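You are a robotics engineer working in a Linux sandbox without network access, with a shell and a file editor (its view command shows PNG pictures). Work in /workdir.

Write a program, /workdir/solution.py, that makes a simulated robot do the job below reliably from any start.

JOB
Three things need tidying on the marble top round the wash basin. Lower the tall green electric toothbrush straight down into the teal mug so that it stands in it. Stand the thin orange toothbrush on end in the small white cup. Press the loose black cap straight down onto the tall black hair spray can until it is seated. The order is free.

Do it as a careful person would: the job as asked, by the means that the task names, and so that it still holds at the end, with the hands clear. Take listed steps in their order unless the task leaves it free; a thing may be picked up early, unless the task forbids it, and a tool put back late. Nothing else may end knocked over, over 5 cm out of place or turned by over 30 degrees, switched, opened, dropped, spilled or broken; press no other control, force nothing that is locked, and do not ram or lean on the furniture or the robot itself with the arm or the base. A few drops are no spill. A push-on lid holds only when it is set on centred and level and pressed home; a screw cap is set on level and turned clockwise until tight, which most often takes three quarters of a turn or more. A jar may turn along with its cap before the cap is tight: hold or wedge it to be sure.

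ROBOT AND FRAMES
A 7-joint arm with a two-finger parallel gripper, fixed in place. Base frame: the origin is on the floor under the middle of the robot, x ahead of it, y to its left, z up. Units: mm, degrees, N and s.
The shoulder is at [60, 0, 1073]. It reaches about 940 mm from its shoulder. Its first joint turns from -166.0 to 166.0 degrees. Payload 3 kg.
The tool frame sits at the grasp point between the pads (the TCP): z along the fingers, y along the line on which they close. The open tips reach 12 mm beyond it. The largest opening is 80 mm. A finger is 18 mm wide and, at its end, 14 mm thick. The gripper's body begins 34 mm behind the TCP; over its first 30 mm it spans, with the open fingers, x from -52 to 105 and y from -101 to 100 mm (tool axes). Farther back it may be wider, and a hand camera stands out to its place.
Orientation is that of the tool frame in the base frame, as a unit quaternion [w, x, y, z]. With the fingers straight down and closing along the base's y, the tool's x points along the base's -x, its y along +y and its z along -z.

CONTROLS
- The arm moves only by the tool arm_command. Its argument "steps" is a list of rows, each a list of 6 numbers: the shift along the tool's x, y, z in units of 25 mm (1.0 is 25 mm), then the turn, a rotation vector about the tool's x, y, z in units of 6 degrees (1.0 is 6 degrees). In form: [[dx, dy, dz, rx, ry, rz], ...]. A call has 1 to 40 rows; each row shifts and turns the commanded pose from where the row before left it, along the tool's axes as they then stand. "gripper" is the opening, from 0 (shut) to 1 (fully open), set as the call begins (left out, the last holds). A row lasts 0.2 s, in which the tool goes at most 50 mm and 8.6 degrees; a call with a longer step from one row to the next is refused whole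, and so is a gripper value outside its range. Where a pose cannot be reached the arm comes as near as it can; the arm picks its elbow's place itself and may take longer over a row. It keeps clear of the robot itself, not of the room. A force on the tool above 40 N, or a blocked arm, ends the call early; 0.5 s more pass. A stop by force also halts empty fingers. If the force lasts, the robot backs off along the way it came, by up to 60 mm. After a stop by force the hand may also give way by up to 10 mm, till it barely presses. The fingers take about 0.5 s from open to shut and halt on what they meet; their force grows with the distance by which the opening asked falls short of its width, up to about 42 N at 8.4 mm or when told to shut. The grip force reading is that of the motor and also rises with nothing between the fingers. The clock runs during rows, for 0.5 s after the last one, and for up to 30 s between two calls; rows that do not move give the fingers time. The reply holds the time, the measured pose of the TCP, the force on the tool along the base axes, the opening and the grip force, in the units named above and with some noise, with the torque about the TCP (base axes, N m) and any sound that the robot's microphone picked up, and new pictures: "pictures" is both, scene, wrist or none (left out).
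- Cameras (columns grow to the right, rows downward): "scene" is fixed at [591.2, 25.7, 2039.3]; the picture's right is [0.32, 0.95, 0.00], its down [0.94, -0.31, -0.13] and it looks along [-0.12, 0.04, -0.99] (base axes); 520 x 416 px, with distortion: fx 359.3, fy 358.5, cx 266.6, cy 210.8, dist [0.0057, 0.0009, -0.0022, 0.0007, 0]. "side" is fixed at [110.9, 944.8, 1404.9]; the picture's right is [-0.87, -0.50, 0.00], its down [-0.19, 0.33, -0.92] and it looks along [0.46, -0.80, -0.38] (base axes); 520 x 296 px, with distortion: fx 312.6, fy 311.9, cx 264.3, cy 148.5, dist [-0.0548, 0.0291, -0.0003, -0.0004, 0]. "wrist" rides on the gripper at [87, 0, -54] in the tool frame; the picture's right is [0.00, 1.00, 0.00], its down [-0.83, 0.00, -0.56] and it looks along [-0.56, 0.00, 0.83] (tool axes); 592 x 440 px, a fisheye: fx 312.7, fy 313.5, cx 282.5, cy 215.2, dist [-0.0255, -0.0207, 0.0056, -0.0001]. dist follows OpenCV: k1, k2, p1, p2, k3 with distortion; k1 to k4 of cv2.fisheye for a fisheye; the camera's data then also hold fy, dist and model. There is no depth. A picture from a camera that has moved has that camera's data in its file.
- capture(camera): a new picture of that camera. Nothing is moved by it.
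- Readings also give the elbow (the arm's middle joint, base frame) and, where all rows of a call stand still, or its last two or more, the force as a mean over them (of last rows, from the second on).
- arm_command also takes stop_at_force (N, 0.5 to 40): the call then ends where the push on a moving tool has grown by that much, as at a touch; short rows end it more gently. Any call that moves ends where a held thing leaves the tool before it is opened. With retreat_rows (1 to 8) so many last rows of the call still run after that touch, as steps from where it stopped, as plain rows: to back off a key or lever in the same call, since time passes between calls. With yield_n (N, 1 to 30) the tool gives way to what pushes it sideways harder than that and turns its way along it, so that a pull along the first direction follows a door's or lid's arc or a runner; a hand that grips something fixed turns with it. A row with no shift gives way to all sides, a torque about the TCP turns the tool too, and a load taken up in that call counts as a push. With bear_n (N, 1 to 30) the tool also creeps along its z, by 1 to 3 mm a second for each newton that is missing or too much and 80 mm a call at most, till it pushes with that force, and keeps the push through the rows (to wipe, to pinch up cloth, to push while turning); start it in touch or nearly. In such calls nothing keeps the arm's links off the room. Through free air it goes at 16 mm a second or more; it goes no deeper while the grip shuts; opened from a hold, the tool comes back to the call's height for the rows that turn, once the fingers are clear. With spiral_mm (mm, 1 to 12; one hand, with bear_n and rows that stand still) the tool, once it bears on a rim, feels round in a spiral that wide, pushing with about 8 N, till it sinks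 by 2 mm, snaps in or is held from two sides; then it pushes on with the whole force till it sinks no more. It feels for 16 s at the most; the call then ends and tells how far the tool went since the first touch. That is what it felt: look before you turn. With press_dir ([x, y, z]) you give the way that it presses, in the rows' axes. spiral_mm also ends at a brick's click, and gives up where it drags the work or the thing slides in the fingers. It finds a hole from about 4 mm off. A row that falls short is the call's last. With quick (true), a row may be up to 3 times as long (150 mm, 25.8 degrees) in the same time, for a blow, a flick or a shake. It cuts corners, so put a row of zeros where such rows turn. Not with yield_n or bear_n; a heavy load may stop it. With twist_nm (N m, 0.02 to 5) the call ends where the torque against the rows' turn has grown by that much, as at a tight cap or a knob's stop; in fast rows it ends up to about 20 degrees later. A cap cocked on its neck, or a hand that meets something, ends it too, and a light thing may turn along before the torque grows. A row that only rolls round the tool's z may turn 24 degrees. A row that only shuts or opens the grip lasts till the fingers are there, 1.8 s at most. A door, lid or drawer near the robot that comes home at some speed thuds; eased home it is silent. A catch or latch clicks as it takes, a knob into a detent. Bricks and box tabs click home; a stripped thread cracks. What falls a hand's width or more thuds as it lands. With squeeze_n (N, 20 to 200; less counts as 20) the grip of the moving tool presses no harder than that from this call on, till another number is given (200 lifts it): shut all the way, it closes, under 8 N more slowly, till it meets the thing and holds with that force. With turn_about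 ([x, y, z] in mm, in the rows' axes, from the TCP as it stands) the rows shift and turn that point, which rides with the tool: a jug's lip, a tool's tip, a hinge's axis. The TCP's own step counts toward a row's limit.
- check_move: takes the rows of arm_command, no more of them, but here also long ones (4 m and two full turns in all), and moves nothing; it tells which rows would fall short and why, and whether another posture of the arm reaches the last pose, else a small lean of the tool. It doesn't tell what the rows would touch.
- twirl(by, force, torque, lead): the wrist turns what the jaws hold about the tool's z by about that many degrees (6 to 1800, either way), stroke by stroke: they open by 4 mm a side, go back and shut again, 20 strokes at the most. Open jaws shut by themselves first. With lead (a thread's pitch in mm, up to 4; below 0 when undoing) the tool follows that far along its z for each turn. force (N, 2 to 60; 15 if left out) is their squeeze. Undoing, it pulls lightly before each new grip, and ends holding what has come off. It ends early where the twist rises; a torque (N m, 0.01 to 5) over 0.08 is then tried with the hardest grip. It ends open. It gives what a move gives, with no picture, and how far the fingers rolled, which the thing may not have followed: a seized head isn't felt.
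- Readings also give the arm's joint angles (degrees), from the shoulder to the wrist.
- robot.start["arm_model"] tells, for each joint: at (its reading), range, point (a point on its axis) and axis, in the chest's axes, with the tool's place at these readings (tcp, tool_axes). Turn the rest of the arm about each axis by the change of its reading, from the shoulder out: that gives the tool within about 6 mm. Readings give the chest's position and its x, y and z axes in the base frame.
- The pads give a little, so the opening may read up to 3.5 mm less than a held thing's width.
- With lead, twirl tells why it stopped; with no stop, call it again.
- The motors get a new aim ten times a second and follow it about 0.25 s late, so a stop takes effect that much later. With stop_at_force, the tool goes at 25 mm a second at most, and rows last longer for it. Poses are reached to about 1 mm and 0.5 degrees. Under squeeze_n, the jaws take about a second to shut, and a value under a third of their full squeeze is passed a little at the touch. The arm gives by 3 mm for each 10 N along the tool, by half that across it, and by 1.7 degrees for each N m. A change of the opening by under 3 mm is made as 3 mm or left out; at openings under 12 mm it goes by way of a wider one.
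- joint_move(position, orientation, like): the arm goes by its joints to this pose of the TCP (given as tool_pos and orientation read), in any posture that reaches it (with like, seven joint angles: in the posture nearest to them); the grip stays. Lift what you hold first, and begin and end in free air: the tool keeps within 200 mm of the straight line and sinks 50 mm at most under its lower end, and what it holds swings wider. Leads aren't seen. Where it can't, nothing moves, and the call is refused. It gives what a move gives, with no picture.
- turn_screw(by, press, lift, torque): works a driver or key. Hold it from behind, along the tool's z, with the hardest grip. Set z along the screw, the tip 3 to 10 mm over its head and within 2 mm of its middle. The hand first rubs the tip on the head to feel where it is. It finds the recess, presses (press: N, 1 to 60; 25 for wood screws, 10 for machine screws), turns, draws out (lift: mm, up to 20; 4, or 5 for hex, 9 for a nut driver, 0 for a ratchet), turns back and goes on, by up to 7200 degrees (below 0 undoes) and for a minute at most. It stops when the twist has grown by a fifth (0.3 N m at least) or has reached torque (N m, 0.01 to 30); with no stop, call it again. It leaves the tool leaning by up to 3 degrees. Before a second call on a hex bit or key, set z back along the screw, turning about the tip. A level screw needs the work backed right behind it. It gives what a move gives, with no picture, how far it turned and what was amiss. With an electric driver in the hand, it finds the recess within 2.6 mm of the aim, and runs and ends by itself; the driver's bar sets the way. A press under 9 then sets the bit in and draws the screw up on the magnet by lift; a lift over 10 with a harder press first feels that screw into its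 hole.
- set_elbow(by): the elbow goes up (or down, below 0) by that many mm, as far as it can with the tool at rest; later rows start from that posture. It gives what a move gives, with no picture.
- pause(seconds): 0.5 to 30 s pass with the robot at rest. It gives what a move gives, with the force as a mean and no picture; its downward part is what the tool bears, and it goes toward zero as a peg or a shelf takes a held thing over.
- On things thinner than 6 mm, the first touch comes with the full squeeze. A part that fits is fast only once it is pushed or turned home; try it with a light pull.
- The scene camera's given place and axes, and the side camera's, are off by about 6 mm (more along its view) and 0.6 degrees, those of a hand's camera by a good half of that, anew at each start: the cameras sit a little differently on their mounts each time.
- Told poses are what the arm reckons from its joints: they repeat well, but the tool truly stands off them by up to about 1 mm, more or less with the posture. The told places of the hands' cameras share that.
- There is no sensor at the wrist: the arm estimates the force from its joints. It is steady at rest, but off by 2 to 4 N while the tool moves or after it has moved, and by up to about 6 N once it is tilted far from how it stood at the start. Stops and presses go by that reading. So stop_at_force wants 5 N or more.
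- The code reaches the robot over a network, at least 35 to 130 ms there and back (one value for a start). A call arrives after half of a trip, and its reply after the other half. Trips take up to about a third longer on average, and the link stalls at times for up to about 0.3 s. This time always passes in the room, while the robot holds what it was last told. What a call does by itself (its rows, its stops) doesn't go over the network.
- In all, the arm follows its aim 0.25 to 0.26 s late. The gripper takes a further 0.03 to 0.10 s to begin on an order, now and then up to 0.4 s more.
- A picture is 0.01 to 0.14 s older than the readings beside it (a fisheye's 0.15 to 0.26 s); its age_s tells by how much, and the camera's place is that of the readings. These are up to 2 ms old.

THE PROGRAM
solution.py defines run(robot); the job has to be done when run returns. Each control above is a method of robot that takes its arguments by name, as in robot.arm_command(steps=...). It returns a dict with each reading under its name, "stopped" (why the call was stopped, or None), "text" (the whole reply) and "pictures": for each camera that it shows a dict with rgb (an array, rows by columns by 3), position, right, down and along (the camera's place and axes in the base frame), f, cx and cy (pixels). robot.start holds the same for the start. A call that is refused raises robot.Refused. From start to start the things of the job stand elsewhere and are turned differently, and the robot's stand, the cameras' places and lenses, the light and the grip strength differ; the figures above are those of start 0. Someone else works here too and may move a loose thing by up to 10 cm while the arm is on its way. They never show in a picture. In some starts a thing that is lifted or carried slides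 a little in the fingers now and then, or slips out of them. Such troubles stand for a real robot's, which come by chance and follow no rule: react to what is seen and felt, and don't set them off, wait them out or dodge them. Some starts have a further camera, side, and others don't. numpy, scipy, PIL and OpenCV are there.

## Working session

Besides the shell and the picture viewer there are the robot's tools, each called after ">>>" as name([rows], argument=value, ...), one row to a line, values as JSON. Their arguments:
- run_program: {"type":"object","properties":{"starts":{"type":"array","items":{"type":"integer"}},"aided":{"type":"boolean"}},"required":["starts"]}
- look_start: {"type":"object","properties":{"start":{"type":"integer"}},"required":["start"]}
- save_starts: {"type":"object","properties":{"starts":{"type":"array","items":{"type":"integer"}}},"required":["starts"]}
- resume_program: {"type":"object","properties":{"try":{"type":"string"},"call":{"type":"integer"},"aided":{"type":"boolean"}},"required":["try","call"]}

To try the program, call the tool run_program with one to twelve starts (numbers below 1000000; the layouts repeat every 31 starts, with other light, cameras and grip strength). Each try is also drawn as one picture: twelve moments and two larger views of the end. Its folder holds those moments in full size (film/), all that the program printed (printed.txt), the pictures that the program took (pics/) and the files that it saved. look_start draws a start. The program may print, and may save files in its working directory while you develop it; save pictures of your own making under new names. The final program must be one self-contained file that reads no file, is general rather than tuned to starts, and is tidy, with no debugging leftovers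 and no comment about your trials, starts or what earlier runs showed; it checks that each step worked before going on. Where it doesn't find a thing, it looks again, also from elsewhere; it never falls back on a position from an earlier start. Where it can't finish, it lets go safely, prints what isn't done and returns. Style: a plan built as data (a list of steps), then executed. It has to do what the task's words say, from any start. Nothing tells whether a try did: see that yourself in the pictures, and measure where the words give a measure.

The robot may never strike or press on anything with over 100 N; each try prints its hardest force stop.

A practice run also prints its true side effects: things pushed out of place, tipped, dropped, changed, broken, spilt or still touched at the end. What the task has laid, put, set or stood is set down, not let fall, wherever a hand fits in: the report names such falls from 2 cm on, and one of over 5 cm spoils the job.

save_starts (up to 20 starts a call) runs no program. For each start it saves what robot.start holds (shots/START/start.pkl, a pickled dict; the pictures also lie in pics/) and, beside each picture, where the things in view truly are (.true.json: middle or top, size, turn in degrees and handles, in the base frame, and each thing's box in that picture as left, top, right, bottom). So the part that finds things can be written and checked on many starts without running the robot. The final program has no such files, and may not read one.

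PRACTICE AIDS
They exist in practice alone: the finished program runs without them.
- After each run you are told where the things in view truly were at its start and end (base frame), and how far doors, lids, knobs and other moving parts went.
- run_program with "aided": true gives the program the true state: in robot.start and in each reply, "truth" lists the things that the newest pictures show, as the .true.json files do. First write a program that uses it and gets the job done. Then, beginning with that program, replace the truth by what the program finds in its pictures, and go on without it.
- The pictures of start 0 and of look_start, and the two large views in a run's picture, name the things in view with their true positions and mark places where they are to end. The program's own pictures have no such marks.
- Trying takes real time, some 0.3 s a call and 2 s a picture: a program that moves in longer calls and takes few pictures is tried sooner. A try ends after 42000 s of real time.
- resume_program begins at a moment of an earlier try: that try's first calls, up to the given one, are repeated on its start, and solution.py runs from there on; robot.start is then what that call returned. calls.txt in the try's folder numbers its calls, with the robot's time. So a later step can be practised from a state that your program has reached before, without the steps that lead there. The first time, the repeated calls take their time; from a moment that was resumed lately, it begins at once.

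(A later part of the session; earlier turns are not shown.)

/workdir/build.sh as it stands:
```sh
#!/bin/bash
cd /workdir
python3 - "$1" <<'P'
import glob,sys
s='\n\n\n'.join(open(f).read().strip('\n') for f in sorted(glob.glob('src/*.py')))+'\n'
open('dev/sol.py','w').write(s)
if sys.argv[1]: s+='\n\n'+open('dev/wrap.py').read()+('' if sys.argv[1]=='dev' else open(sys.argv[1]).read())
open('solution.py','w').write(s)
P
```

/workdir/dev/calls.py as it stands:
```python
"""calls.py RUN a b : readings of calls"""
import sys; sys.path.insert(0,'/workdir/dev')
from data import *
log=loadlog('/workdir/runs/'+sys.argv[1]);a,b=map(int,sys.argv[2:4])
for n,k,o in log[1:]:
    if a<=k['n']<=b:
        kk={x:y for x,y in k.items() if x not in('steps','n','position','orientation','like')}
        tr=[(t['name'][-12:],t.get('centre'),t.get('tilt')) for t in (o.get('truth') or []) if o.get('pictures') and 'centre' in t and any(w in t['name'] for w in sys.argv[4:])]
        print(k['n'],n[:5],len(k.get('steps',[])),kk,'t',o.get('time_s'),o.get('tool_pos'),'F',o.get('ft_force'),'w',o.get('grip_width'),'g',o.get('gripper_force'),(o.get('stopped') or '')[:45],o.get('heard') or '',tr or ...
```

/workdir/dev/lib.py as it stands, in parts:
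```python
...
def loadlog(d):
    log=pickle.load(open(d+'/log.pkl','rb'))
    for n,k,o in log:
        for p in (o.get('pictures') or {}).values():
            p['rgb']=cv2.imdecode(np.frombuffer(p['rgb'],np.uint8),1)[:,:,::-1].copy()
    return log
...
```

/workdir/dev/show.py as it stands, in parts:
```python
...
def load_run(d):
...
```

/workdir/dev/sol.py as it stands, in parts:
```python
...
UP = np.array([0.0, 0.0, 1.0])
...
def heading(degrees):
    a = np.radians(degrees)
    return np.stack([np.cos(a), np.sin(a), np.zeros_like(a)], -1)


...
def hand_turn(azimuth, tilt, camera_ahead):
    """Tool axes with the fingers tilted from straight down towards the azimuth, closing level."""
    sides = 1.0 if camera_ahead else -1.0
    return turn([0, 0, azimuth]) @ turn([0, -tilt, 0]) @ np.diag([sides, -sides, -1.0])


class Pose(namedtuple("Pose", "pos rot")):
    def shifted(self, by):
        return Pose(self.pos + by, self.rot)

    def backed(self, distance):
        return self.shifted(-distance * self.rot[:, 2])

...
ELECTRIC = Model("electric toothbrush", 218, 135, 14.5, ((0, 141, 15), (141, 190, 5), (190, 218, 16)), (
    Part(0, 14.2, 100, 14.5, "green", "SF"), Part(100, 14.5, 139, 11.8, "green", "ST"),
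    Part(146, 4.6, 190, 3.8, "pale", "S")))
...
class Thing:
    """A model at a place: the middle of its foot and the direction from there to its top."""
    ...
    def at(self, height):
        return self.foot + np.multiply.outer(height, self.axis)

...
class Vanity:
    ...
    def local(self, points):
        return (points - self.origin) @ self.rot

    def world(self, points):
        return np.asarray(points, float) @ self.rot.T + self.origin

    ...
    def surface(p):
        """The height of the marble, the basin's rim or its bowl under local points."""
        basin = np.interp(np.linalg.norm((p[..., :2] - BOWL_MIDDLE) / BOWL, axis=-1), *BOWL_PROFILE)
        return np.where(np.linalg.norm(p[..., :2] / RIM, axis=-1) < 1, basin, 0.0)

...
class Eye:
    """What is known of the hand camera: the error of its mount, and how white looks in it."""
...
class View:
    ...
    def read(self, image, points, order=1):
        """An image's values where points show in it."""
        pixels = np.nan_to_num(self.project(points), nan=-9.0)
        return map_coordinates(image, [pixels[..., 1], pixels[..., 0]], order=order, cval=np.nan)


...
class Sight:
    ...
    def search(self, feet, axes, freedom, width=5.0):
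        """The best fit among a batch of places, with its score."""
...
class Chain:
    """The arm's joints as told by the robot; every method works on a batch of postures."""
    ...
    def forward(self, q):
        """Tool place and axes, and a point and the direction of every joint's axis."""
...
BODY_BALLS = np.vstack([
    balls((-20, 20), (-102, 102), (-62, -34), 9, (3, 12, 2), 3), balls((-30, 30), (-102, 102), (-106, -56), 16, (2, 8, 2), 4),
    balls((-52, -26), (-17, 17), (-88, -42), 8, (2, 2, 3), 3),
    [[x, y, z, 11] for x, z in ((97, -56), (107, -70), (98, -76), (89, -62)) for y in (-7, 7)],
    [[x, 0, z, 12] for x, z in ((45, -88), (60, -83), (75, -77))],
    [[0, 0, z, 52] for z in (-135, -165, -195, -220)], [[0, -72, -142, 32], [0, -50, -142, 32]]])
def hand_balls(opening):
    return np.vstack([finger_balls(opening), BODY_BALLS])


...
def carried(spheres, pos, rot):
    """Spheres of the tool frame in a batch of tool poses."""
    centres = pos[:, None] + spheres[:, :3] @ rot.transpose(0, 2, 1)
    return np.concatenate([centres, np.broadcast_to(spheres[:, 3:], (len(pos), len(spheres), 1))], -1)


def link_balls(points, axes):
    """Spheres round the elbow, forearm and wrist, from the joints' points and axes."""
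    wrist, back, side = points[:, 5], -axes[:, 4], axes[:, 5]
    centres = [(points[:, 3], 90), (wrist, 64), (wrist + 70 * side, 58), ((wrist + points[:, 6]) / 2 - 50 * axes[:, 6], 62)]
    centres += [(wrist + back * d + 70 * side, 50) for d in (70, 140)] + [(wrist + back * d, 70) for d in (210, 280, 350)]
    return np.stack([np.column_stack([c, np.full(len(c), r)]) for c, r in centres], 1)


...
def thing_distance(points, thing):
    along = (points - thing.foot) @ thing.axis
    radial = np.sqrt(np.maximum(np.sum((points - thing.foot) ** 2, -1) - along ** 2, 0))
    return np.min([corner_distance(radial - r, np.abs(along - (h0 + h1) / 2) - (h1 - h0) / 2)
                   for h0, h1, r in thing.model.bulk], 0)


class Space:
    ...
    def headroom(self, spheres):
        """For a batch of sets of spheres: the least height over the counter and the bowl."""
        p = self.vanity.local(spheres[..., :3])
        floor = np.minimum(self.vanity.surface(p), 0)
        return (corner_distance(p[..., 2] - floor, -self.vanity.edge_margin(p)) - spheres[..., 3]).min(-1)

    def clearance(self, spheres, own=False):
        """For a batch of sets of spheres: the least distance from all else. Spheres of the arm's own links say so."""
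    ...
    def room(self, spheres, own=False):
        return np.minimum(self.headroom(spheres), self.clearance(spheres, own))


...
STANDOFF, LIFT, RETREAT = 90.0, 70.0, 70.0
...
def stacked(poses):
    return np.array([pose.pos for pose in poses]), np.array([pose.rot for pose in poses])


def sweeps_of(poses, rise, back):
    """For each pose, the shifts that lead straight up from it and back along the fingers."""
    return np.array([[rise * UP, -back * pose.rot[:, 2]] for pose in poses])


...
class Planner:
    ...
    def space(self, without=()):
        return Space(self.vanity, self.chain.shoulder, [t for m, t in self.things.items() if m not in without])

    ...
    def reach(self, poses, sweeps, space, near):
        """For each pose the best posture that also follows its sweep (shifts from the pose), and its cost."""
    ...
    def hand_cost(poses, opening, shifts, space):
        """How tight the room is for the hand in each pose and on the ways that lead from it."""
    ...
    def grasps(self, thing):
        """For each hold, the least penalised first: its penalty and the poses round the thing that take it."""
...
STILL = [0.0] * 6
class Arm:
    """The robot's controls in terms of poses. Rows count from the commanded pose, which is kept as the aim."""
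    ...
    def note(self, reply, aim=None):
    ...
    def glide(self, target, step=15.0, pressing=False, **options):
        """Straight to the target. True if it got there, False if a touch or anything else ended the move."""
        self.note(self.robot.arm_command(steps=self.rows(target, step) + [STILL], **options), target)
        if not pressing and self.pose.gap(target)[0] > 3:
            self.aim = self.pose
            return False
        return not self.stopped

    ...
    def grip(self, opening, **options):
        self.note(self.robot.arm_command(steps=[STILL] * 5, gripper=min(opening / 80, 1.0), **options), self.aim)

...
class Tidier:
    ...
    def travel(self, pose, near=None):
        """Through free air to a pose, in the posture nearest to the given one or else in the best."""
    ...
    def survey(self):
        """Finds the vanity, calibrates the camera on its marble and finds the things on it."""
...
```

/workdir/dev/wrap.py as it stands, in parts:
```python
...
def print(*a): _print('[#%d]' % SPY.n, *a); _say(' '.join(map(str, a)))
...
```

```bash
cd /workdir; cat runs/017_start23/trace.txt | cut -c1-200 | sed -n 20,70p; cat runs/017_start23/calls.txt | sed -n 24,44p | cut -c1-260
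```

```text
#19  search all score 0.84 water c=[ 815.4 -128.6  924. ] tilt=0 b=0
#19 transfer electric toothbrush cost 1.7 w64
#24 follow True toothbrush c=[557.5 511.1 989. ] tilt=0 b=0 ERR=[0.5 1.1 0. ] truetilt=0 [0.85 1.  ]
#26 follow True toothbrush c=[557.6 511.3 989. ] tilt=0 b=0 ERR=[0.6 1.3 0. ] truetilt=0 [0.72 0.91]
#28 follow True toothbrush c=[558.2 511.2 989. ] tilt=0 b=0 ERR=[1.2 1.2 0. ] truetilt=0 [0.53 0.66]
#32 held s=121.8 slant=79.8 w=7.0 lost=0.11/4730 toothbrush c=[ 558.6  510.1 1059.1] tilt=0 b=72 ERR=[ 3.6 -0.9 64.1] truetilt=1
stand the electric toothbrush in the mug: the electric toothbrush has shifted in the fingers
#33 held s=121.8 slant=79.8 w=7.0 lost=0.11/4730 toothbrush c=[ 558.6  510.1 1059.1] tilt=0 b=72 ERR=[ 3.6 -0.9 64.1] truetilt=1
#35 arm_command stop=stopped in row 5: the force on the tool changed by as much as was asked; the commanded pose now lies on the ro heard=None F=[1.4, -1.0, 0.0] at [557.7, 511.5, 1065.6] w=7.0
#40 joint_move stop=None heard=thud, thud F=[-0.6, -0.6, -1.5] at [558.7, 431.2, 1206.6] w=80.1
#48  search all score 0.73 toothbrush c=[525.  130.8 776.9] tilt=96 b=-112 ERR=[-0.   0.8  1.9] truetilt=88
#48 transfer electric toothbrush None
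stand the electric toothbrush in the mug: there is no room to grasp the electric toothbrush
#61  search all score 0.73 toothbrush c=[525.1 130.3 775.8] tilt=96 b=-112 ERR=[0.1 0.3 0.8] truetilt=88
#61 transfer electric toothbrush None
stand the electric toothbrush in the mug: there is no room to grasp the electric toothbrush
#74  search all score 0.73 toothbrush c=[525.2 130.4 775.8] tilt=96 b=-112 ERR=[0.2 0.4 0.8] truetilt=88
#74 transfer electric toothbrush None
stand the electric toothbrush in the mug: there is no room to grasp the electric toothbrush
#87  search all score 0.73 toothbrush c=[525.  129.6 774.4] tilt=96 b=-112 ERR=[ 0.  -0.4 -0.6] truetilt=88
#87 transfer electric toothbrush None
stand the electric toothbrush in the mug: there is no room to grasp the electric toothbrush
#100  search all score 0.73 toothbrush c=[524.9 129.4 773.3] tilt=96 b=-113 ERR=[-0.1 -0.6 -1.7] truetilt=88
#100 transfer electric toothbrush None
stand the electric toothbrush in the mug: there is no room to grasp the electric toothbrush
#113  search all score 0.73 toothbrush c=[525.1 128.3 771.7] tilt=95 b=-113 ERR=[ 0.1 -1.7 -3.3] truetilt=88
#113 transfer electric toothbrush None
stand the electric toothbrush in the mug: there is no room to grasp the electric toothbrush
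#126  search all score 0.73 toothbrush c=[524.9 130.2 775.3] tilt=96 b=-112 ERR=[-0.1  0.2  0.3] truetilt=88
#126 transfer electric toothbrush None
stand the electric toothbrush in the mug: there is no room to grasp the electric toothbrush
#139  search all score 0.73 toothbrush c=[525.  130.5 775.8] tilt=96 b=-112 ERR=[-0.   0.5  0.8] truetilt=88
#139 transfer electric toothbrush None
stand the electric toothbrush in the mug: there is no room to grasp the electric toothbrush
#152  search all score 0.73 toothbrush c=[525.1 130.  774.8] tilt=96 b=-112 ERR=[ 0.1 -0.  -0.2] truetilt=88
#152 transfer orange toothbrush cost 2.6 w32
#160 follow True toothbrush c=[592.9 604.7 885. ] tilt=90 b=-174 ERR=[-2.1 -0.3 -4. ] truetilt=0 [0.88 0.96]
#162 follow False toothbrush c=[592.9 604.7 885. ] tilt=90 b=-174 ERR=[-72.1   4.7  -4. ] truetilt=0 [-0.04  0.67]
stand the orange toothbrush in the cup: the orange toothbrush is no longer where it was
#174  search all score 0.92 toothbrush c=[663.  602.7 885. ] tilt=90 b=-175 ERR=[-2.   2.7 -4. ] truetilt=0
#174 transfer orange toothbrush None
#174 transfer orange toothbrush cost 2.0 w32
#174 transfer orange toothbrush cost 2.6 w32
#174 transfer orange toothbrush cost 3.1 w32
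#174 drag None
stand the orange toothbrush in the cup: there is no room to grasp the orange toothbrush
#187  search all score 0.95 toothbrush c=[662.7 602.6 885. ] tilt=90 b=-175 ERR=[-2.3  2.6 -4. ] truetilt=0
#187 transfer orange toothbrush None
#187 transfer orange toothbrush cost 2.0 w32
#187 transfer orange toothbrush cost 2.6 w32
#187 transfer orange toothbrush cost 3.1 w32
24 52.9 s arm_command
25 56.2 s arm_command
26 57.1 s arm_command
27 59.6 s arm_command
28 60.5 s arm_command
29 62.4 s arm_command
30 63.4 s arm_command
31 65.9 s arm_command
32 66.9 s arm_command
33 67.8 s arm_command
34 68.7 s joint_move
35 70.3 s arm_command
36 72.2 s arm_command
37 74.8 s arm_command
38 75.8 s joint_move
39 77.5 s arm_command
40 79.3 s joint_move
41 81.0 s joint_move
42 82.0 s arm_command
43 83.7 s joint_move
44 85.4 s joint_move
```

```bash
cd /workdir; cat dev/data.py; cat > tmp/k1.py <<'E'
import sys; sys.path.insert(0,'/workdir/dev')
from data import *
log=loadlog('/workdir/runs/017_start23')
ch=Chain(log[0][2])
R={k.get('n'):o for n,k,o in log}
for n in (37,38,39,40,41): print(n,R[n]['joint angles'],R[n]['tool_pos'],R[n]['orientation'])
a,b=np.array(R[39]['joint angles']),np.array(R[40]['joint angles'])
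t=Thing(ELECTRIC,np.array([555,511,880.]),UP)
for s in np.linspace(0,1,11):
    q=(a+s*(b-a))[None];pos,rot,P,A=ch.forward(q)
    sp=carried(hand_balls(80),pos,rot)[0];L=link_balls(P,A)[0]
    print(round(s,1),pos[0].round(),'low',(sp[:,2]-sp[:,3]).min().round(),'gap',(thing_distance(sp[:,:3],t)-sp[:,3]).min().round(),'links',(thing_distance(L[:,:3],t)-L[:,3]).min().round())
print(R[40]['text'])
E
python3 tmp/k1.py; ls runs/017_start23 runs/017_start23/film
```

```text
import sys; sys.path.insert(0,'/workdir/dev')
from lib import loadlog,log_truth,save,truth
import sol; from sol import *
np.set_printoptions(precision=2,suppress=True,linewidth=200)
SURVEYS=(1,2,7,8,9,12,14,16,19,20,23,27)
def pose_of(o): return Pose(np.array(o['tool_pos'],float),Rotation.from_quat(o['orientation'],scalar_first=True).as_matrix())
def views_of(log,eye):
    out=[]
    for n,k,o in log[1:]:
        if 'wrist' in (o.get('pictures') or {}) and 'tool_pos' in o:
            v=View(eye,o['pictures']['wrist'],pose_of(o),o['grip_width']);v.rgb=o['pictures']['wrist']['rgb'];v.n=k.get('n');v.reply=o;out.append(v)
    return out
def true_vanity(T,dx=-160):
    yaw=round((T['rinsing cup']['yaw']%360)-180);tap=np.array(T['basin tap lever']['centre'])
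    return Vanity(*(tap+turn([0,0,yaw])@[dx,10,0])[:2],yaw)
def grid(ims,n):
    ims=list(ims)
    while len(ims)%n: ims.append(np.zeros_like(ims[0]))
    return np.vstack([np.hstack(ims[i:i+n]) for i in range(0,len(ims),n)])
NAMES={'electric toothbrush':ELECTRIC,'toothbrush':BRUSH,'tooth mug':MUG,'rinsing cup':CUP,'hair spray can':CAN,'hair spray can cap':CAP,'shower gel bottle':GEL}
def true_things(T):
    out={}
    for n,m in NAMES.items():
        if n not in T: continue
        t=T[n];c=np.array(t.get('top',t.get('centre')),float)
        if m is BRUSH: a=heading(float(t['yaw']));out[m]=Thing(m,np.array([*c[:2],885])-90*a,a)
        else: out[m]=Thing(m,np.array([*c[:2],880]),UP)
    for n,m in (('shampoo flip cap',SHAMPOO),('soap dispenser pump',SOAP)):
        if n in T: out[m]=Thing(m,np.array([*T[n]['centre'][:2],880.]),UP)
    return out
def draw(v,things,k=1,im=None,col=(255,255,0)):
    if im is None: im=cv2.resize(v.rgb,None,fx=k,fy=k,interpolation=cv2.INTER_CUBIC)
    for t in things:
        for e in outline(t.model,t.foot[None],t.axis[None],v.pos):
            for p in v.project(e.points[0]):
                if np.isfinite(p[0]): cv2.circle(im,tuple(((p+.5)*k-.5).round().astype(int).tolist()),k,col,-1)
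    return im
import lib
def layout(s):
    T=truth(s);import glob,pickle
    for f in sorted(glob.glob('/workdir/runs/*_start*/log.pkl')):
        if int(f.split('start')[1].split('/')[0])%31==s and 'basin tap lever' not in T and int(f.split('runs/')[1][:3])>=7:
            for n,k,o in pickle.load(open(f,'rb'))[:12]: T.update({t['name']:t for t in o.get('truth',[])})
    th=true_things(T)
    cupT=T['rinsing cup'];yaw=round((cupT['yaw']%360)-180);R=turn([0,0,yaw])
    if 'basin tap lever' not in T: return None
    van=true_vanity(T);c=th[CUP].foot
    for m,d in ((MUG,(100,-5)),(CAP,(0,-730)),(GEL,(44,-830)),(SHAMPOO,(148,-802)),(SOAP,(179,-597)),(ROSE,(185,-668))):
        if m not in th or m is SOAP: th[m]=Thing(m,c+R@[*d,0],UP)
    return van,th
def true_now(o):
    """things of a reply whose true pose is plain: upright, or the toothbrush lying flat"""
    out={}
    for t in o.get('truth') or []:
        m=NAMES.get(t['name'])
        if m is None or 'centre' not in t or m is GEL: continue
        c=np.array(t['centre'],float)
        if m is BRUSH:
            if t.get('tilt',0)==0 and c[2]<892: a=heading(float(t['yaw']));out[m]=Thing(m,np.array([*c[:2],885])-90*a,a)
        elif t.get('tilt',0)<=1:
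            z=t['foot_top_z'][0] if 'foot_top_z' in t else 880
            out[m]=Thing(m,np.array([*c[:2],z]),UP)
    return out
37 [104.6, 28.7, -46.3, 106.9, -74.6, 59.1, -55.4] [490.0, 525.8, 1077.5] [0.069, 0.763, -0.079, 0.638]
38 [105.7, 20.7, -46.7, 104.2, -75.3, 63.2, -64.4] [490.5, 526.1, 1165.3] [0.069, 0.764, -0.079, 0.637]
39 [105.7, 20.7, -46.7, 104.2, -75.4, 63.3, -64.3] [490.3, 525.8, 1165.0] [0.069, 0.764, -0.079, 0.637]
40 [77.3, 18.8, -30.3, 83.9, -34.6, 80.1, -28.8] [558.7, 431.2, 1206.6] [0.055, -0.62, 0.692, -0.365]
41 [52.8, 19.2, -18.3, 77.6, 5.9, 84.3, 14.8] [575.4, 406.3, 1180.4] [-0.001, -0.174, 0.985, -0.001]
0.0 [ 490.  525. 1166.] low 1120.0 gap 79.0 links 216.0
0.1 [ 502.  514. 1171.] low 1128.0 gap 76.0 links 210.0
0.2 [ 512.  504. 1176.] low 1136.0 gap 78.0 links 205.0
0.3 [ 522.  493. 1181.] low 1144.0 gap 79.0 links 201.0
0.4 [ 530.  482. 1185.] low 1144.0 gap 79.0 links 199.0
0.5 [ 537.  472. 1189.] low 1145.0 gap 79.0 links 199.0
0.6 [ 544.  462. 1192.] low 1147.0 gap 82.0 links 200.0
0.7 [ 549.  453. 1196.] low 1150.0 gap 87.0 links 203.0
0.8 [ 553.  445. 1199.] low 1154.0 gap 92.0 links 208.0
0.9 [ 556.  437. 1203.] low 1160.0 gap 94.0 links 214.0
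1.0 [ 559.  431. 1207.] low 1165.0 gap 96.0 links 222.0
time_s: 79.3
tool_pos: [558.7, 431.2, 1206.6]
orientation: [0.055, -0.62, 0.692, -0.365]
ft_force: [-0.6, -0.6, -1.5]
moment: [0.06, -0.2, -0.08]
grip_width: 80.1
gripper_force: 0.1
joint angles: [77.3, 18.8, -30.3, 83.9, -34.6, 80.1, -28.8]
elbow: [137.9, 156.0, 1349.1]
chest position: [-0.1, -0.1, 1073.1]
chest axes: [[1.0, -0.0001, 0.0], [0.0001, 1.0, 0.0], [0.0, 0.0, 1.0]]
heard: thud, thud
runs/017_start23:
calls.txt
film
film.png
log.pkl
pics
printed.txt
solution.py
state.pkl
trace.txt

runs/017_start23/film:
00_0s.png
01_53s.png
02_89s.png
03_112s.png
04_159s.png
05_223s.png
06_312s.png
07_431s.png
08_592s.png
09_693s.png
10_810s.png
11_941s.png
```

```bash
cd /workdir; cat > dev/x2.py <<'E'
def _mkarm(robot):
    if 'arm_model' not in robot.start:
        a = Arm.__new__(Arm); a.robot, a.eye, a.snapped = robot, Eye(), False; a.note(robot.start); return a
    return Arm(robot)
def _tr(arm, tag, name='electric toothbrush'):
    o = arm.note(arm.robot.arm_command(steps=[STILL] * 2, pictures='both'), arm.aim)
    T = {t['name']: t for t in o['truth']}
    print(tag, 't', o['time_s'], 'tcp', o['tool_pos'], 'F', o['ft_force'], 'w', o['grip_width'], o.get('heard'), T.get(name))
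def _run(robot):
    arm = _mkarm(robot)
    _tr(arm, 'down')
    arm.grip(64); _tr(arm, 'open')
    arm.glide(arm.aim.backed(70), step=8); _tr(arm, 'back')
    _tr(arm, 'wait'); _tr(arm, 'wait'); _tr(arm, 'wait')
E
./build.sh dev/x2.py
```

```text
(no output)
```

>>> resume_program(try="017_start23", call=35, aided=true)

```text
start 23: the program ran to its end; ended at 81 s after 8 calls; force stops 0; side effects: power brush is still touched; picture: runs/018_start23/film.png
truly, at the start (base frame, mm): electric toothbrush middle [557.0, 510.0, 989.0], turned 124.0 degrees; toothbrush middle [595.0, 605.0, 889.0], turned -174.0 degrees; rinsing cup top [630.0, 538.0, 884.0], turned 180.0 degrees; hair spray can middle [727.0, -145.0, 979.0], turned -94.0 degrees
truly, at the end (base frame, mm): electric toothbrush middle [495.0, 556.0, 1001.0], turned 125.0 degrees; tooth mug top [730.0, 533.0, 884.0], turned 180.0 degrees; toothbrush middle [595.0, 605.0, 889.0], turned -174.0 degrees; rinsing cup top [630.0, 538.0, 884.0], turned 180.0 degrees; hair spray can middle [727.0, -145.0, 979.0], turned -94.0 degrees; rinsing cup middle [630.0, 538.0, 915.0], turned 180.0 degrees; tooth mug middle [730.0, 533.0, 928.0], turned 180.0 degrees
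truly, parts that move: shower gel flip cap turns from 0 (shut) to 130 (open) degrees: -0 at the start, -0 to -0 on the way, -0 at the end; soap dispenser pump slides from 0 (shut) to 14 (open) mm: -0 at the start, -0 to -0 on the way, -0 at the end; shampoo flip cap turns from 0 (shut) to 130 (open) degrees: -0 at the start, -0 to -0 on the way, -0 at the end; basin tap lever turns from 0 (shut) to 28 (open) degrees: -0 at the start, -0 to -0 on the way, -0 at the end; shower wall-side door turns from 0 (shut) to 36 (open) degrees: 31 at the start, 31 to 31 on the way, 31 at the end; electric toothbrush button slides from 0 (shut) to 2 (open) mm: -0 at the start, -0 to -0 on the way, -0 at the end
[#1] down t 71.2 tcp [558.0, 511.6, 1065.6] F [1.4, -1.1, -0.3] w 7.0 None {'name': 'electric toothbrush', 'centre': [555.0, 512.0, 989.0], 'size': [31.0, 31.0, 218.0], 'yaw': 130.0, 'tilt': 1, 'foot_top_z': [880.0, 1099.0]}
[#3] open t 74.2 tcp [558.0, 511.6, 1065.3] F [1.7, -1.2, -1.1] w 64.1 None {'name': 'electric toothbrush', 'centre': [559.0, 532.0, 990.0], 'size': [31.0, 31.0, 218.0], 'yaw': 128.0, 'tilt': 5, 'foot_top_z': [879.0, 1100.0]}
[#5] back t 77.7 tcp [490.5, 525.5, 1077.7] F [0.6, -2.3, -3.0] w 64.1 None {'name': 'electric toothbrush', 'centre': [495.0, 556.0, 1001.0], 'size': [31.0, 31.0, 218.0], 'yaw': 125.0, 'tilt': 2, 'foot_top_z': [891.0, 1111.0]}
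[#6] wait t 78.6 tcp [490.4, 525.5, 1077.7] F [0.6, -2.2, -3.0] w 64.1 None {'name': 'electric toothbrush', 'centre': [492.0, 557.0, 1001.0], 'size': [31.0, 31.0, 218.0], 'yaw': 125.0, 'tilt': 3, 'foot_top_z': [891.0, 1111.0]}
[#7] wait t 79.6 tcp [490.4, 525.5, 1077.7] F [0.6, -2.3, -2.9] w 64.1 None {'name': 'electric toothbrush', 'centre': [492.0, 557.0, 1001.0], 'size': [31.0, 31.0, 218.0], 'yaw': 125.0, 'tilt': 3, 'foot_top_z': [891.0, 1111.0]}
[#8] wait t 80.5 tcp [490.4, 525.5, 1077.7] F [0.6, -2.0, -3.0] w 64.1 None {'name': 'electric toothbrush', 'centre': [495.0, 556.0, 1001.0], 'size': [31.0, 31.0, 218.0], 'yaw': 125.0, 'tilt': 2, 'foot_top_z': [891.0, 1111.0]}
cpu 0 s
```

```bash
cd /workdir; ls runs/018_start23/pics | head -30; python3 - <<'E'
import cv2,glob,numpy as np
f=sorted(glob.glob('/workdir/runs/018_start23/pics/*wrist.png'))
ims=[cv2.imread(x) for x in f[-6:-2]]
cv2.imwrite('/workdir/tmp/a.png',np.vstack([np.hstack(ims[:2]),np.hstack(ims[2:4])]))
E
```

```text
045_scene.json
045_scene.png
045_wrist.json
045_wrist.png
047_scene.json
047_scene.png
047_wrist.json
047_wrist.png
049_scene.json
049_scene.png
049_wrist.json
049_wrist.png
050_scene.json
050_scene.png
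050_wrist.json
050_wrist.png
051_scene.json
051_scene.png
051_wrist.json
051_wrist.png
052_scene.json
052_scene.png
052_wrist.json
052_wrist.png
```

View /workdir/tmp/a.png

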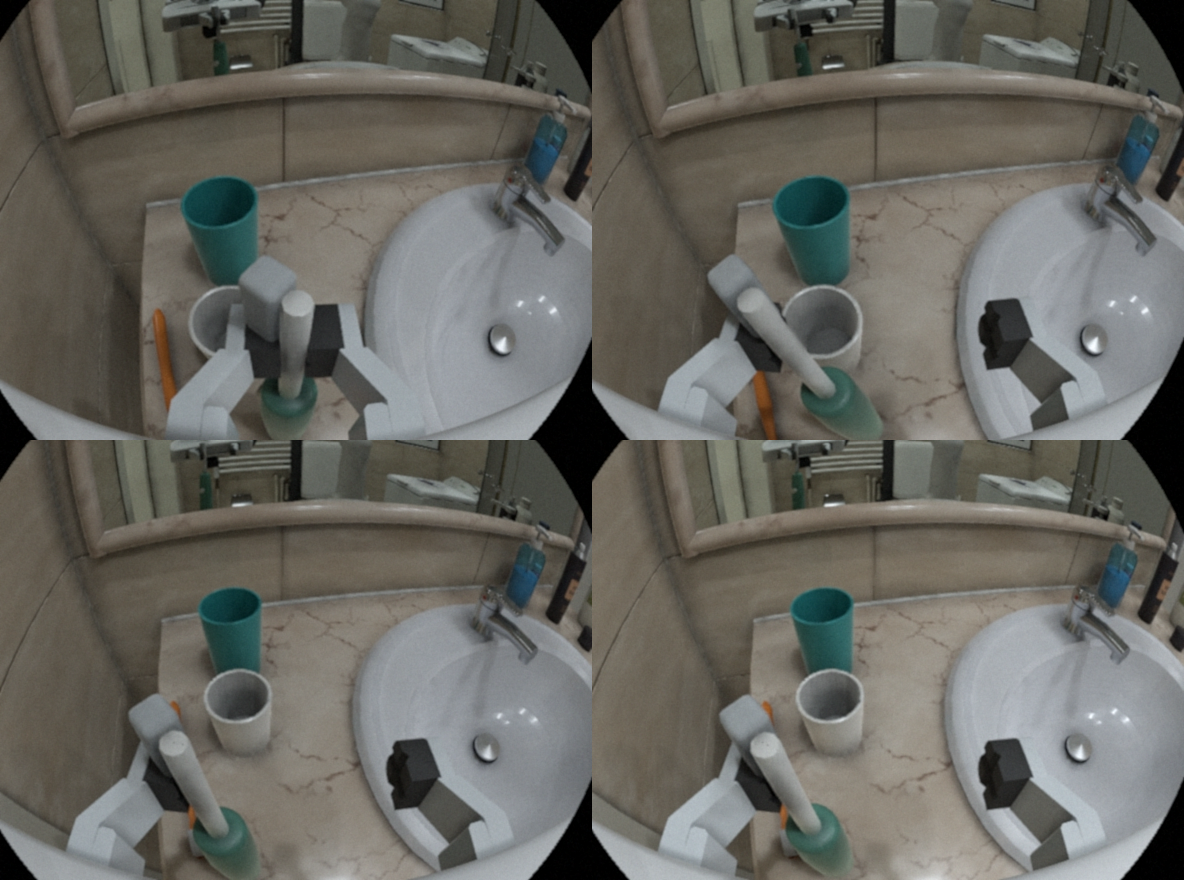

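```bash
cd /workdir; python3 - <<'E'
import glob,re
for d in sorted(glob.glob('runs/01[2347]_*'),key=lambda d:(int(d.split('start')[1]),d)):
    try: L=open(d+'/trace.txt').read().splitlines()
    except OSError: continue
    ev=[];last={}
    for l in L:
        m=re.search(r'^#(\d+) held s=([\d.-]+) .* w=([\d.]+).* (\w+) c=\[([^\]]*)\].*ERR=\[([^\]]*)\]',l)
        if m:
            e=max(abs(float(x)) for x in m.group(6).split()); s=float(m.group(2)); key='cap' if m.group(4)=='cap' else ('el' if abs(s-122)<1.5 else 'tb')
            if abs(e-last.get(key,0 if key!='tb' else 4))>2.5: ev.append('#%s %s %.0fmm z%.0f'%(m.group(1),key,e,float(m.group(5).split()[2])))
            last[key]=e
        if 'thud' in l: ev.append(l.split()[0]+' THUD '+l.split(' at ')[-1])
        if 'slipped' in l: ev.append('OUT '+l.split(': the ')[-1][:10])
        if 'no longer' in l: ev.append('moved '+l.split(': the ')[-1][:8])
    print(d[5:],'; '.join(ev[:7]))
E
```

```text
012_start0 #29 tb 1mm z989; #63 tb 4mm z885
012_start1 #27 tb 1mm z989; moved orange t; moved orange t
012_start2 #26 tb 1mm z989; #59 tb 4mm z885; #93 THUD [556.2, 600.1, 933.2] w=0.0; moved orange t
012_start3 #27 tb 1mm z989; #76 tb 4mm z885
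013_start4 #28 tb 1mm z989; #71 tb 4mm z885
013_start5 #28 tb 1mm z989; #91 tb 4mm z885
013_start6 #27 tb 0mm z989; #67 tb 4mm z885
013_start7 
013_start8 #95 tb 4mm z885; moved black ca
014_start8 #104 THUD [573.4, 460.2, 1111.3] w=0.0; OUT orange too
017_start8 
013_start9 #27 tb 0mm z989; #98 tb 4mm z885
013_start10 #28 tb 1mm z989; #119 tb 4mm z885
013_start11 #30 tb 42mm z1060; #95 tb 4mm z885
014_start11 #99 tb 1mm z1094
014_start12 
014_start13 
014_start14 moved orange t; #131 cap 3mm z970
014_start15 moved orange t
017_start15 #36 el 6mm z1094
014_start16 #33 el 5mm z1143; moved orange t; #156 cap 3mm z970
014_start17 
017_start18 
017_start19 #30 el 29mm z1059; #59 el 2mm z1060; OUT black cap 
017_start20 
017_start21 
017_start22 moved orange t; #118 THUD [545.5, 586.3, 1107.8] w=0.0; OUT orange too; #144 tb 30mm z955
017_start23 #32 el 64mm z1059; #40 THUD [558.7, 431.2, 1206.6] w=80.1; moved orange t
```

```bash
cd /workdir; export OMP_NUM_THREADS=1 OPENBLAS_NUM_THREADS=1; ./build.sh dev; grep -n "cap" runs/017_start19/trace.txt | cut -c1-150 | sed -n 1,40p; python3 dev/show.py 017_start19
```

```text
6:#17  search all score 0.85 cap c=[ 581.7 -145.6  900. ] tilt=0 b=0
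16:#17  search all score 0.85 cap c=[ 581.7 -145.6  900. ] tilt=0 b=0
77:#146 transfer black cap cost 5.2 w78
81:press the cap onto the spray can: a joint move was refused (it found no way there; nothing moved)
82:#157 transfer black cap cost 4.9 w78
83:#161 follow True cap c=[ 581.3 -145.7  900. ] tilt=0 b=0 ERR=[ 1.3 -0.7  0. ] truetilt=0 [0.93 1.  ]
84:#163 follow True cap c=[ 581.3 -145.7  900. ] tilt=0 b=0 ERR=[ 1.3 -0.7  0. ] truetilt=0 [0.77 1.  ]
85:#165 follow True cap c=[ 581.3 -145.7  900. ] tilt=0 b=0 ERR=[ 1.3 -0.7  0. ] truetilt=0 [0.67 1.  ]
86:#169 held s=24.9 slant=28.0 w=41.8 lost=0.00/13681 cap c=[ 581.7 -145.4  970.3] tilt=0 b=30 ERR=[ 0.7 -0.4  0.3] truetilt=0
88:press the cap onto the spray can: the arm was stopped on its way (the held thing left the tool; the commanded pose is now the measured one)
89:press the cap onto the spray can: the black cap slipped out of the fingers
91:#182  search all score 0.86 cap c=[ 568.6 -151.6  900. ] tilt=0 b=0
92:#182 transfer black cap cost 4.8 w78
96:press the cap onto the spray can: a joint move was refused (it found no way there; nothing moved)
97:#193 transfer black cap cost 5.0 w78
98:#197 follow True cap c=[ 568.5 -151.4  900. ] tilt=0 b=0 ERR=[ 1.5 -0.4  0. ] truetilt=180 [0.99 1.  ]
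99:#199 follow True cap c=[ 568.5 -151.4  900. ] tilt=0 b=0 ERR=[ 1.5 -0.4  0. ] truetilt=180 [0.99 1.  ]
100:#201 follow True cap c=[ 568.5 -151.4  900. ] tilt=0 b=0 ERR=[ 1.5 -0.4  0. ] truetilt=180 [0.71 1.  ]
101:#205 held s=24.9 slant=28.2 w=42.6 lost=0.00/14570 cap c=[ 568.5 -151.5  970.7] tilt=0 b=-150 ERR=[ 1.5 -1.5  0.7] truetilt=179
102:#209 held s=24.9 slant=28.2 w=42.6 lost=0.00/14570 cap c=[ 727.9 -151.3 1125.3] tilt=0 b=82 ERR=[ 1.9 -0.3  1.3] truetilt=180
104:#211 held s=24.9 slant=28.2 w=42.6 lost=0.00/14570 cap c=[ 751.  -150.  1120.1] tilt=0 b=-71 ERR=[ 2.  -1.   1.1] truetilt=179
106:#213 held s=24.9 slant=28.2 w=42.6 lost=0.00/14570 cap c=[ 750.8 -149.9 1104.2] tilt=0 b=-71 ERR=[ 1.8 -0.9  0.2] truetilt=179
109:press the cap onto the spray can: something is in the hand's way
110:#216 held s=24.9 slant=28.2 w=42.4 lost=0.00/14570 cap c=[ 751.1 -150.5 1119.9] tilt=0 b=162 ERR=[ 2.1 -0.5  0.9] truetilt=180
111:#218 held s=24.9 slant=28.2 w=42.4 lost=0.00/14570 cap c=[ 725.5 -150.3 1125.4] tilt=0 b=162 ERR=[ 1.5 -0.3  0.4] truetilt=180
113:#220 held s=24.9 slant=28.2 w=42.4 lost=0.00/14570 cap c=[ 751.3 -150.2 1119.2] tilt=0 b=162 ERR=[ 2.3 -0.2  1.2] truetilt=180
115:#222 held s=24.9 slant=28.2 w=42.4 lost=0.00/14570 cap c=[ 751.3 -150.1 1104.3] tilt=0 b=162 ERR=[ 2.3 -0.1  1.3] truetilt=180
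118:press the cap onto the spray can: something is in the hand's way
119:#225 held s=24.9 slant=28.2 w=42.2 lost=0.00/14570 cap c=[ 750.8 -151.  1120. ] tilt=0 b=162 ERR=[ 1.8 -0.   1. ] truetilt=180
120:#227 held s=24.9 slant=28.2 w=42.2 lost=0.00/14570 cap c=[ 725.8 -149.8 1125.2] tilt=0 b=162 ERR=[ 1.8 -0.8  0.2] truetilt=180
122:#229 held s=24.9 slant=28.2 w=42.2 lost=0.00/14570 cap c=[ 750.6 -150.6 1119.5] tilt=0 b=162 ERR=[ 1.6 -0.6  0.5] truetilt=180
124:#231 held s=24.9 slant=28.2 w=42.2 lost=0.00/14570 cap c=[ 750.8 -150.1 1104.1] tilt=0 b=162 ERR=[ 1.8 -0.1  0.1] truetilt=180
127:press the cap onto the spray can: something is in the hand's way
128:#234 held s=24.9 slant=28.2 w=42.2 lost=0.00/14570 cap c=[ 750.5 -150.7 1120. ] tilt=0 b=162 ERR=[ 2.5 -0.7  1. ] truetilt=180
129:#236 held s=24.9 slant=28.2 w=42.2 lost=0.00/14570 cap c=[ 725.8 -150.2 1125.2] tilt=0 b=162 ERR=[ 1.8 -0.2  0.2] truetilt=180
131:#238 held s=24.9 slant=28.2 w=42.0 lost=0.00/14570 cap c=[ 750.4 -150.6 1120. ] tilt=0 b=162 ERR=[ 2.4 -0.6  1. ] truetilt=180
133:#240 held s=24.9 slant=28.2 w=42.0 lost=0.00/14570 cap c=[ 750.3 -150.5 1104. ] tilt=0 b=162 ERR=[ 2.3 -0.5  1. ] truetilt=180
136:press the cap onto the spray can: something is in the hand's way
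137:#243 held s=24.9 slant=28.2 w=42.0 lost=0.00/14570 cap c=[ 751.2 -150.5 1119.9] tilt=0 b=162 ERR=[ 2.2 -0.5  0.9] truetilt=180
138:#245 held s=24.9 slant=28.2 w=42.0 lost=0.00/14570 cap c=[ 725.2 -150.1 1125.3] tilt=0 b=162 ERR=[ 2.2 -0.1  0.3] truetilt=180
[3, 5, 9, 12, 17, 22, 24, 26, 28, 30, 31, 40, 46, 51, 53, 55, 57, 59, 61, 63, 65, 77, 83, 89, 91, 93, 101, 107, 111, 113, 115, 117, 119, 124, 126, 128, 140, 146, 161, 163, 165, 167, 169, 171, 180, 182, 197, 199, 201, 203, 205, 209, 211, 213, 216, 218, 220, 222, 225, 227, 229, 231, 234, 236, 238, 240, 243, 245, 247, 249, 264, 270, 274, 278, 285, 287, 289, 291, 293, 297, 299, 301, 304, 306, 308, 310, 313, 315, 317, 319, 322, 324, 326, 328, 331, 333, 335, 337, 340, 342, 344, 346, 349, 351, 353, 355, 358, 360, 362, 364, 367, 369, 371, 373]
```

```bash
cd /workdir; export OMP_NUM_THREADS=1 OPENBLAS_NUM_THREADS=1; python3 dev/show.py -r 017_start19 161,163,171,180,182,197; python3 dev/calls.py 017_start19 166 172 'can cap' | cut -c1-220
```

```text
017_start19 [161, 163, 171, 180, 182, 197]
166 arm_c 5 {'gripper': 0.0, 'squeeze_n': 20} t 324.9 [581.4, -146.0, 904.9] F [1.5, 2.3, 1.1] w 41.8 g 18.2   
167 arm_c 2 {'pictures': 'wrist'} t 325.9 [581.4, -146.0, 904.9] F [1.7, 2.1, 1.0] w 41.8 g 17.6   [('pray can cap', [581.0, -145.0, 900.0], 0)]
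168 arm_c 10 {} t 328.6 [581.9, -145.6, 975.3] F [1.0, 1.1, -1.1] w 41.8 g 17.7   
169 arm_c 2 {'pictures': 'wrist'} t 329.6 [581.9, -145.7, 975.2] F [1.1, 1.2, -1.0] w 41.8 g 17.7   [('pray can cap', [581.0, -145.0, 970.0], 0)]
170 joint 0 {} t 331.2 [582.1, -146.4, 1029.0] F [4.0, -0.7, 2.0] w 24.4 g 0.1 the held thing left the tool; the commanded p  
171 arm_c 2 {'pictures': 'wrist'} t 332.2 [582.1, -146.4, 1028.9] F [3.6, 1.3, 3.9] w 0.0 g 1.5   [('pray can cap', [567.0, -151.0, 900.0], 180)]
172 joint 0 {} t 333.5 [582.2, -146.4, 1134.6] F [2.6, 0.2, 3.0] w 0.0 g 2.0   
```

View /workdir/tmp/a.png

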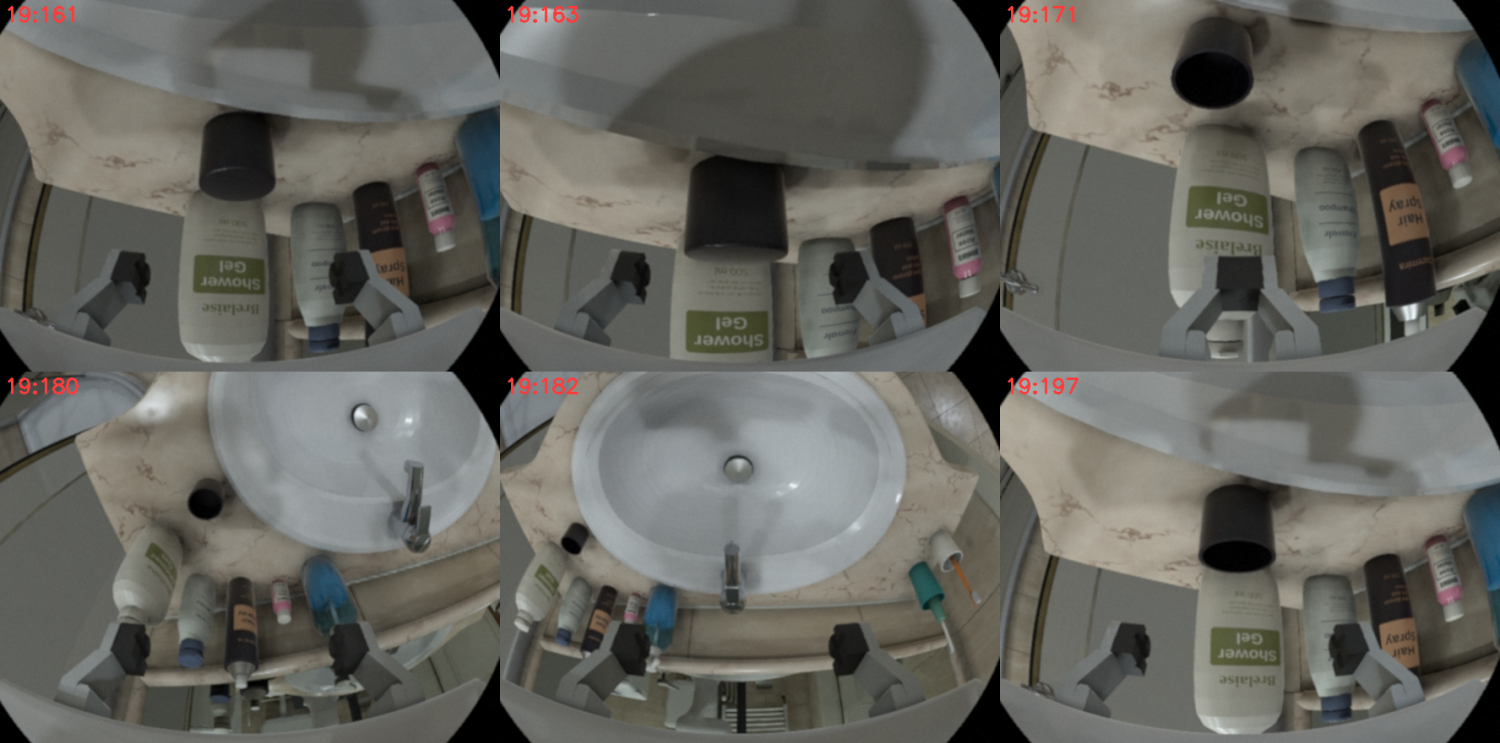

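```bash
cd /workdir; export OMP_NUM_THREADS=1 OPENBLAS_NUM_THREADS=1; cat tmp/p1.py; cat > tmp/k2.py <<'E'
import sys,time; sys.path.insert(0,'/workdir/dev')
from show import *
log,V,van=load_run('017_start23')
ch=Chain(log[0][2]);v=V[152];print(van.origin,van.yaw,{m.name:(t.foot,t.axis) for m,t in v.things.items()})
th=dict(v.things)
e=Thing(ELECTRIC,np.array([525,130,775.])-109*heading(-112),heading(-112));th[ELECTRIC]=e
P=Planner(ch,van,th);sp=P.space(without=[ELECTRIC])
print(van.local(e.at(np.array([0,122,218]))),van.surface(van.local(e.at(np.array([0,122,218])))))
for pen,poses in P.grasps(e):
    pos,rot=stacked(poses)
    for w in (64,48):
        s=carried(hand_balls(w),pos,rot);print(pen,w,pos[0],sp.headroom(s),sp.clearance(s),P.hand_cost(poses,w,sweeps_of(poses,LIFT,STANDOFF),sp))
    q,c=P.reach(poses,sweeps_of(poses,LIFT,STANDOFF),sp,np.array(v.reply['joint angles']));print('   ',c,q[0])
E
python3 tmp/k2.py
```

```text
import sys,time; sys.path.insert(0,'/workdir/dev')
from data import *
def desc(pick,th):
    if pick is None: return '-'*22
    h=th.seen_from(pick.pose)
    return f's{-h.foot@h.axis:3.0f} t{angle_between(-h.axis,UP):3.0f}{"A" if h.axis[0]>0 else "B"} w{pick.opening} c{pick.cost:4.1f}'
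for s in range(31):
    L=layout(s)
    if L is None: continue
    van,th=L;st=lib.start(s);ch=Chain(st);P=Planner(ch,van,th);q=np.array([0,-30,0,110,0,90,0.]);row=[];t0=time.time()
    for m,tg,h,hov in ((ELECTRIC,MUG,4,145),(BRUSH,CUP,4,115),(CAP,CAN,170,50)):
        if m not in th or tg not in th: row.append('?'*22);continue
        goal=Thing(m,th[tg].at(h),UP);o=P.transfer(th[m],goal,hov,q);row.append(desc(o,th[m]))
        if m is BRUSH and (o is None or o.cost>4):
            d=P.drag(th[m],goal,hov,q,o.cost if o else 20)
            if d: b=replace(th[m],foot=th[m].foot+d[1]);row[-1]+=f' drag {(d[1]@van.rot)[:2].round()} press{d[0].cost:.1f} tilt{angle_between(d[0].pose.rot[:,2],-UP):.0f} -> '+desc(P.transfer(b,goal,hov,q),b)
        th[m]=goal
    print(f'{s:2d}',' | '.join(row),f'{time.time()-t0:.0f}s',flush=True)
[555.47 156.07 880.  ] 0.08341961514681834 {'teal mug': (array([730.64, 534.27, 880.  ]), array([0., 0., 1.])), 'white cup': (array([630.46, 539.03, 880.  ]), array([0., 0., 1.])), 'orange toothbrush': (array([682.37, 614.51, 885.  ]), array([-1.  , -0.09,  0.  ])), 'spray can': (array([ 727.68, -144.55,  880.  ]), array([0., 0., 1.])), 'black cap': (array([ 629.79, -191.29,  880.  ]), array([0., 0., 1.])), 'soap dispenser': (array([799.95, -53.97, 880.  ]), array([0., 0., 1.])), 'shower gel': (array([ 677.19, -298.41,  880.  ]), array([0., 0., 1.])), 'shampoo': (array([ 779.39, -264.87,  880.  ]), array([0., 0., 1.])), 'rose water': (array([ 815.38, -128.59,  880.  ]), array([0., 0., 1.]))}
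[[  10.47   74.98 -105.  ]
 [ -35.39  -38.07 -105.  ]
 [ -71.49 -127.03 -105.  ]] [-108.19 -119.7   -80.88]
0 64 [520.13 117.95 775.18] [ -5.82 -18.67 -25.77] [11.34  6.24  8.76] [inf inf inf]
0 48 [520.13 117.95 775.18] [ -3.8  -18.67 -25.77] [11.34  6.24  8.76] [inf inf inf]
    [0.64 0.86 2.97] [ 21.8   24.19  -3.36 140.31  45.29  12.61 -93.25]
0.5 64 [520.13 117.95 775.  ] [ -5.38 -17.13 -22.57] [ -4.1  -22.25  -3.47] [inf inf inf]
0.5 48 [520.13 117.95 775.  ] [ -2.99 -17.13 -22.57] [ -4.1  -22.25  -3.47] [inf inf inf]
    [0.68 2.89 2.05] [ 27.8   24.42 -10.75 139.96  15.7   16.57 -65.07]
2.5 64 [520.13 117.95 775.72] [ -5.45 -19.99 -27.84] [17.72 -2.14 -2.75] [inf inf inf]
2.5 48 [520.13 117.95 775.72] [ -3.02 -19.99 -27.84] [17.72 -2.14 -2.75] [inf inf inf]
    [1.47 2.27 1.46] [ 26.19  24.55  -7.4  138.65  64.98  15.71  68.87]
```

```bash
cd /workdir; cat > dev/x3.py <<'E'
def _run(robot):
    t = Tidier(robot); t.survey(); arm = t.arm; van = t.tracker.vanity
    print('vanity', van.origin, van.yaw)
    arm.grip(0)
    pts = [(x, 0) for x in (-150, -130, -110, -90, -70, -50, -17, 15)] + [(-25, y) for y in (-180, -160, -140, -115, -90, -65, -40, 40, 65, 90, 115, 140, 160, 180)]
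    pts += [(-65, 50), (-90, 85), (-110, 115), (-125, 140), (15, 60), (40, 90), (60, 120), (75, 145), (55, 60), (85, 70)]
    for x, y in pts:
        p = np.array([x, y, 0.]); z = van.surface(p)
        best = None
        for tilt in (0, 15, 30):
          for az in np.arange(0, 360, 30.0):
            rot = hand_turn(az, tilt, False); pose = Pose(van.world([x, y, z + 30]), rot)
            sp = t.planner.space(); c = min(sp.room(carried(BODY_BALLS, (pose.pos + h * UP)[None], rot[None]))[0] for h in (-15, 30, 80, 130))
            q, cost = t.planner.reach([pose], np.array([[120 * UP]]), sp, arm.q) if c > 3 else (None, [np.inf])
            s = min(c, 20) - tilt - 2 * cost[0]
            if np.isfinite(s) and (best is None or s > best[0]): best = s, pose, q[0], az, tilt
          if best: break
        if not best: print('skip', x, y); continue
        _, pose, q, az, tilt = best
        try: t.travel(pose.shifted(60 * UP), q)
        except Trouble as e: print(e); continue
        arm.glide(pose.shifted(5 * UP), 5, stop_at_force=6)
        if not arm.stopped: arm.glide(pose.shifted(-50 * UP), 2, stop_at_force=6)
        print('probe', x, y, 'az', az, 'tilt', tilt, 'tcp', van.local(arm.pose.pos).round(1), 'model', round(float(z)), 'F', arm.force)
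        arm.glide(pose.shifted(60 * UP))
E
./build.sh dev/x3.py
```

```text
(no output)
```

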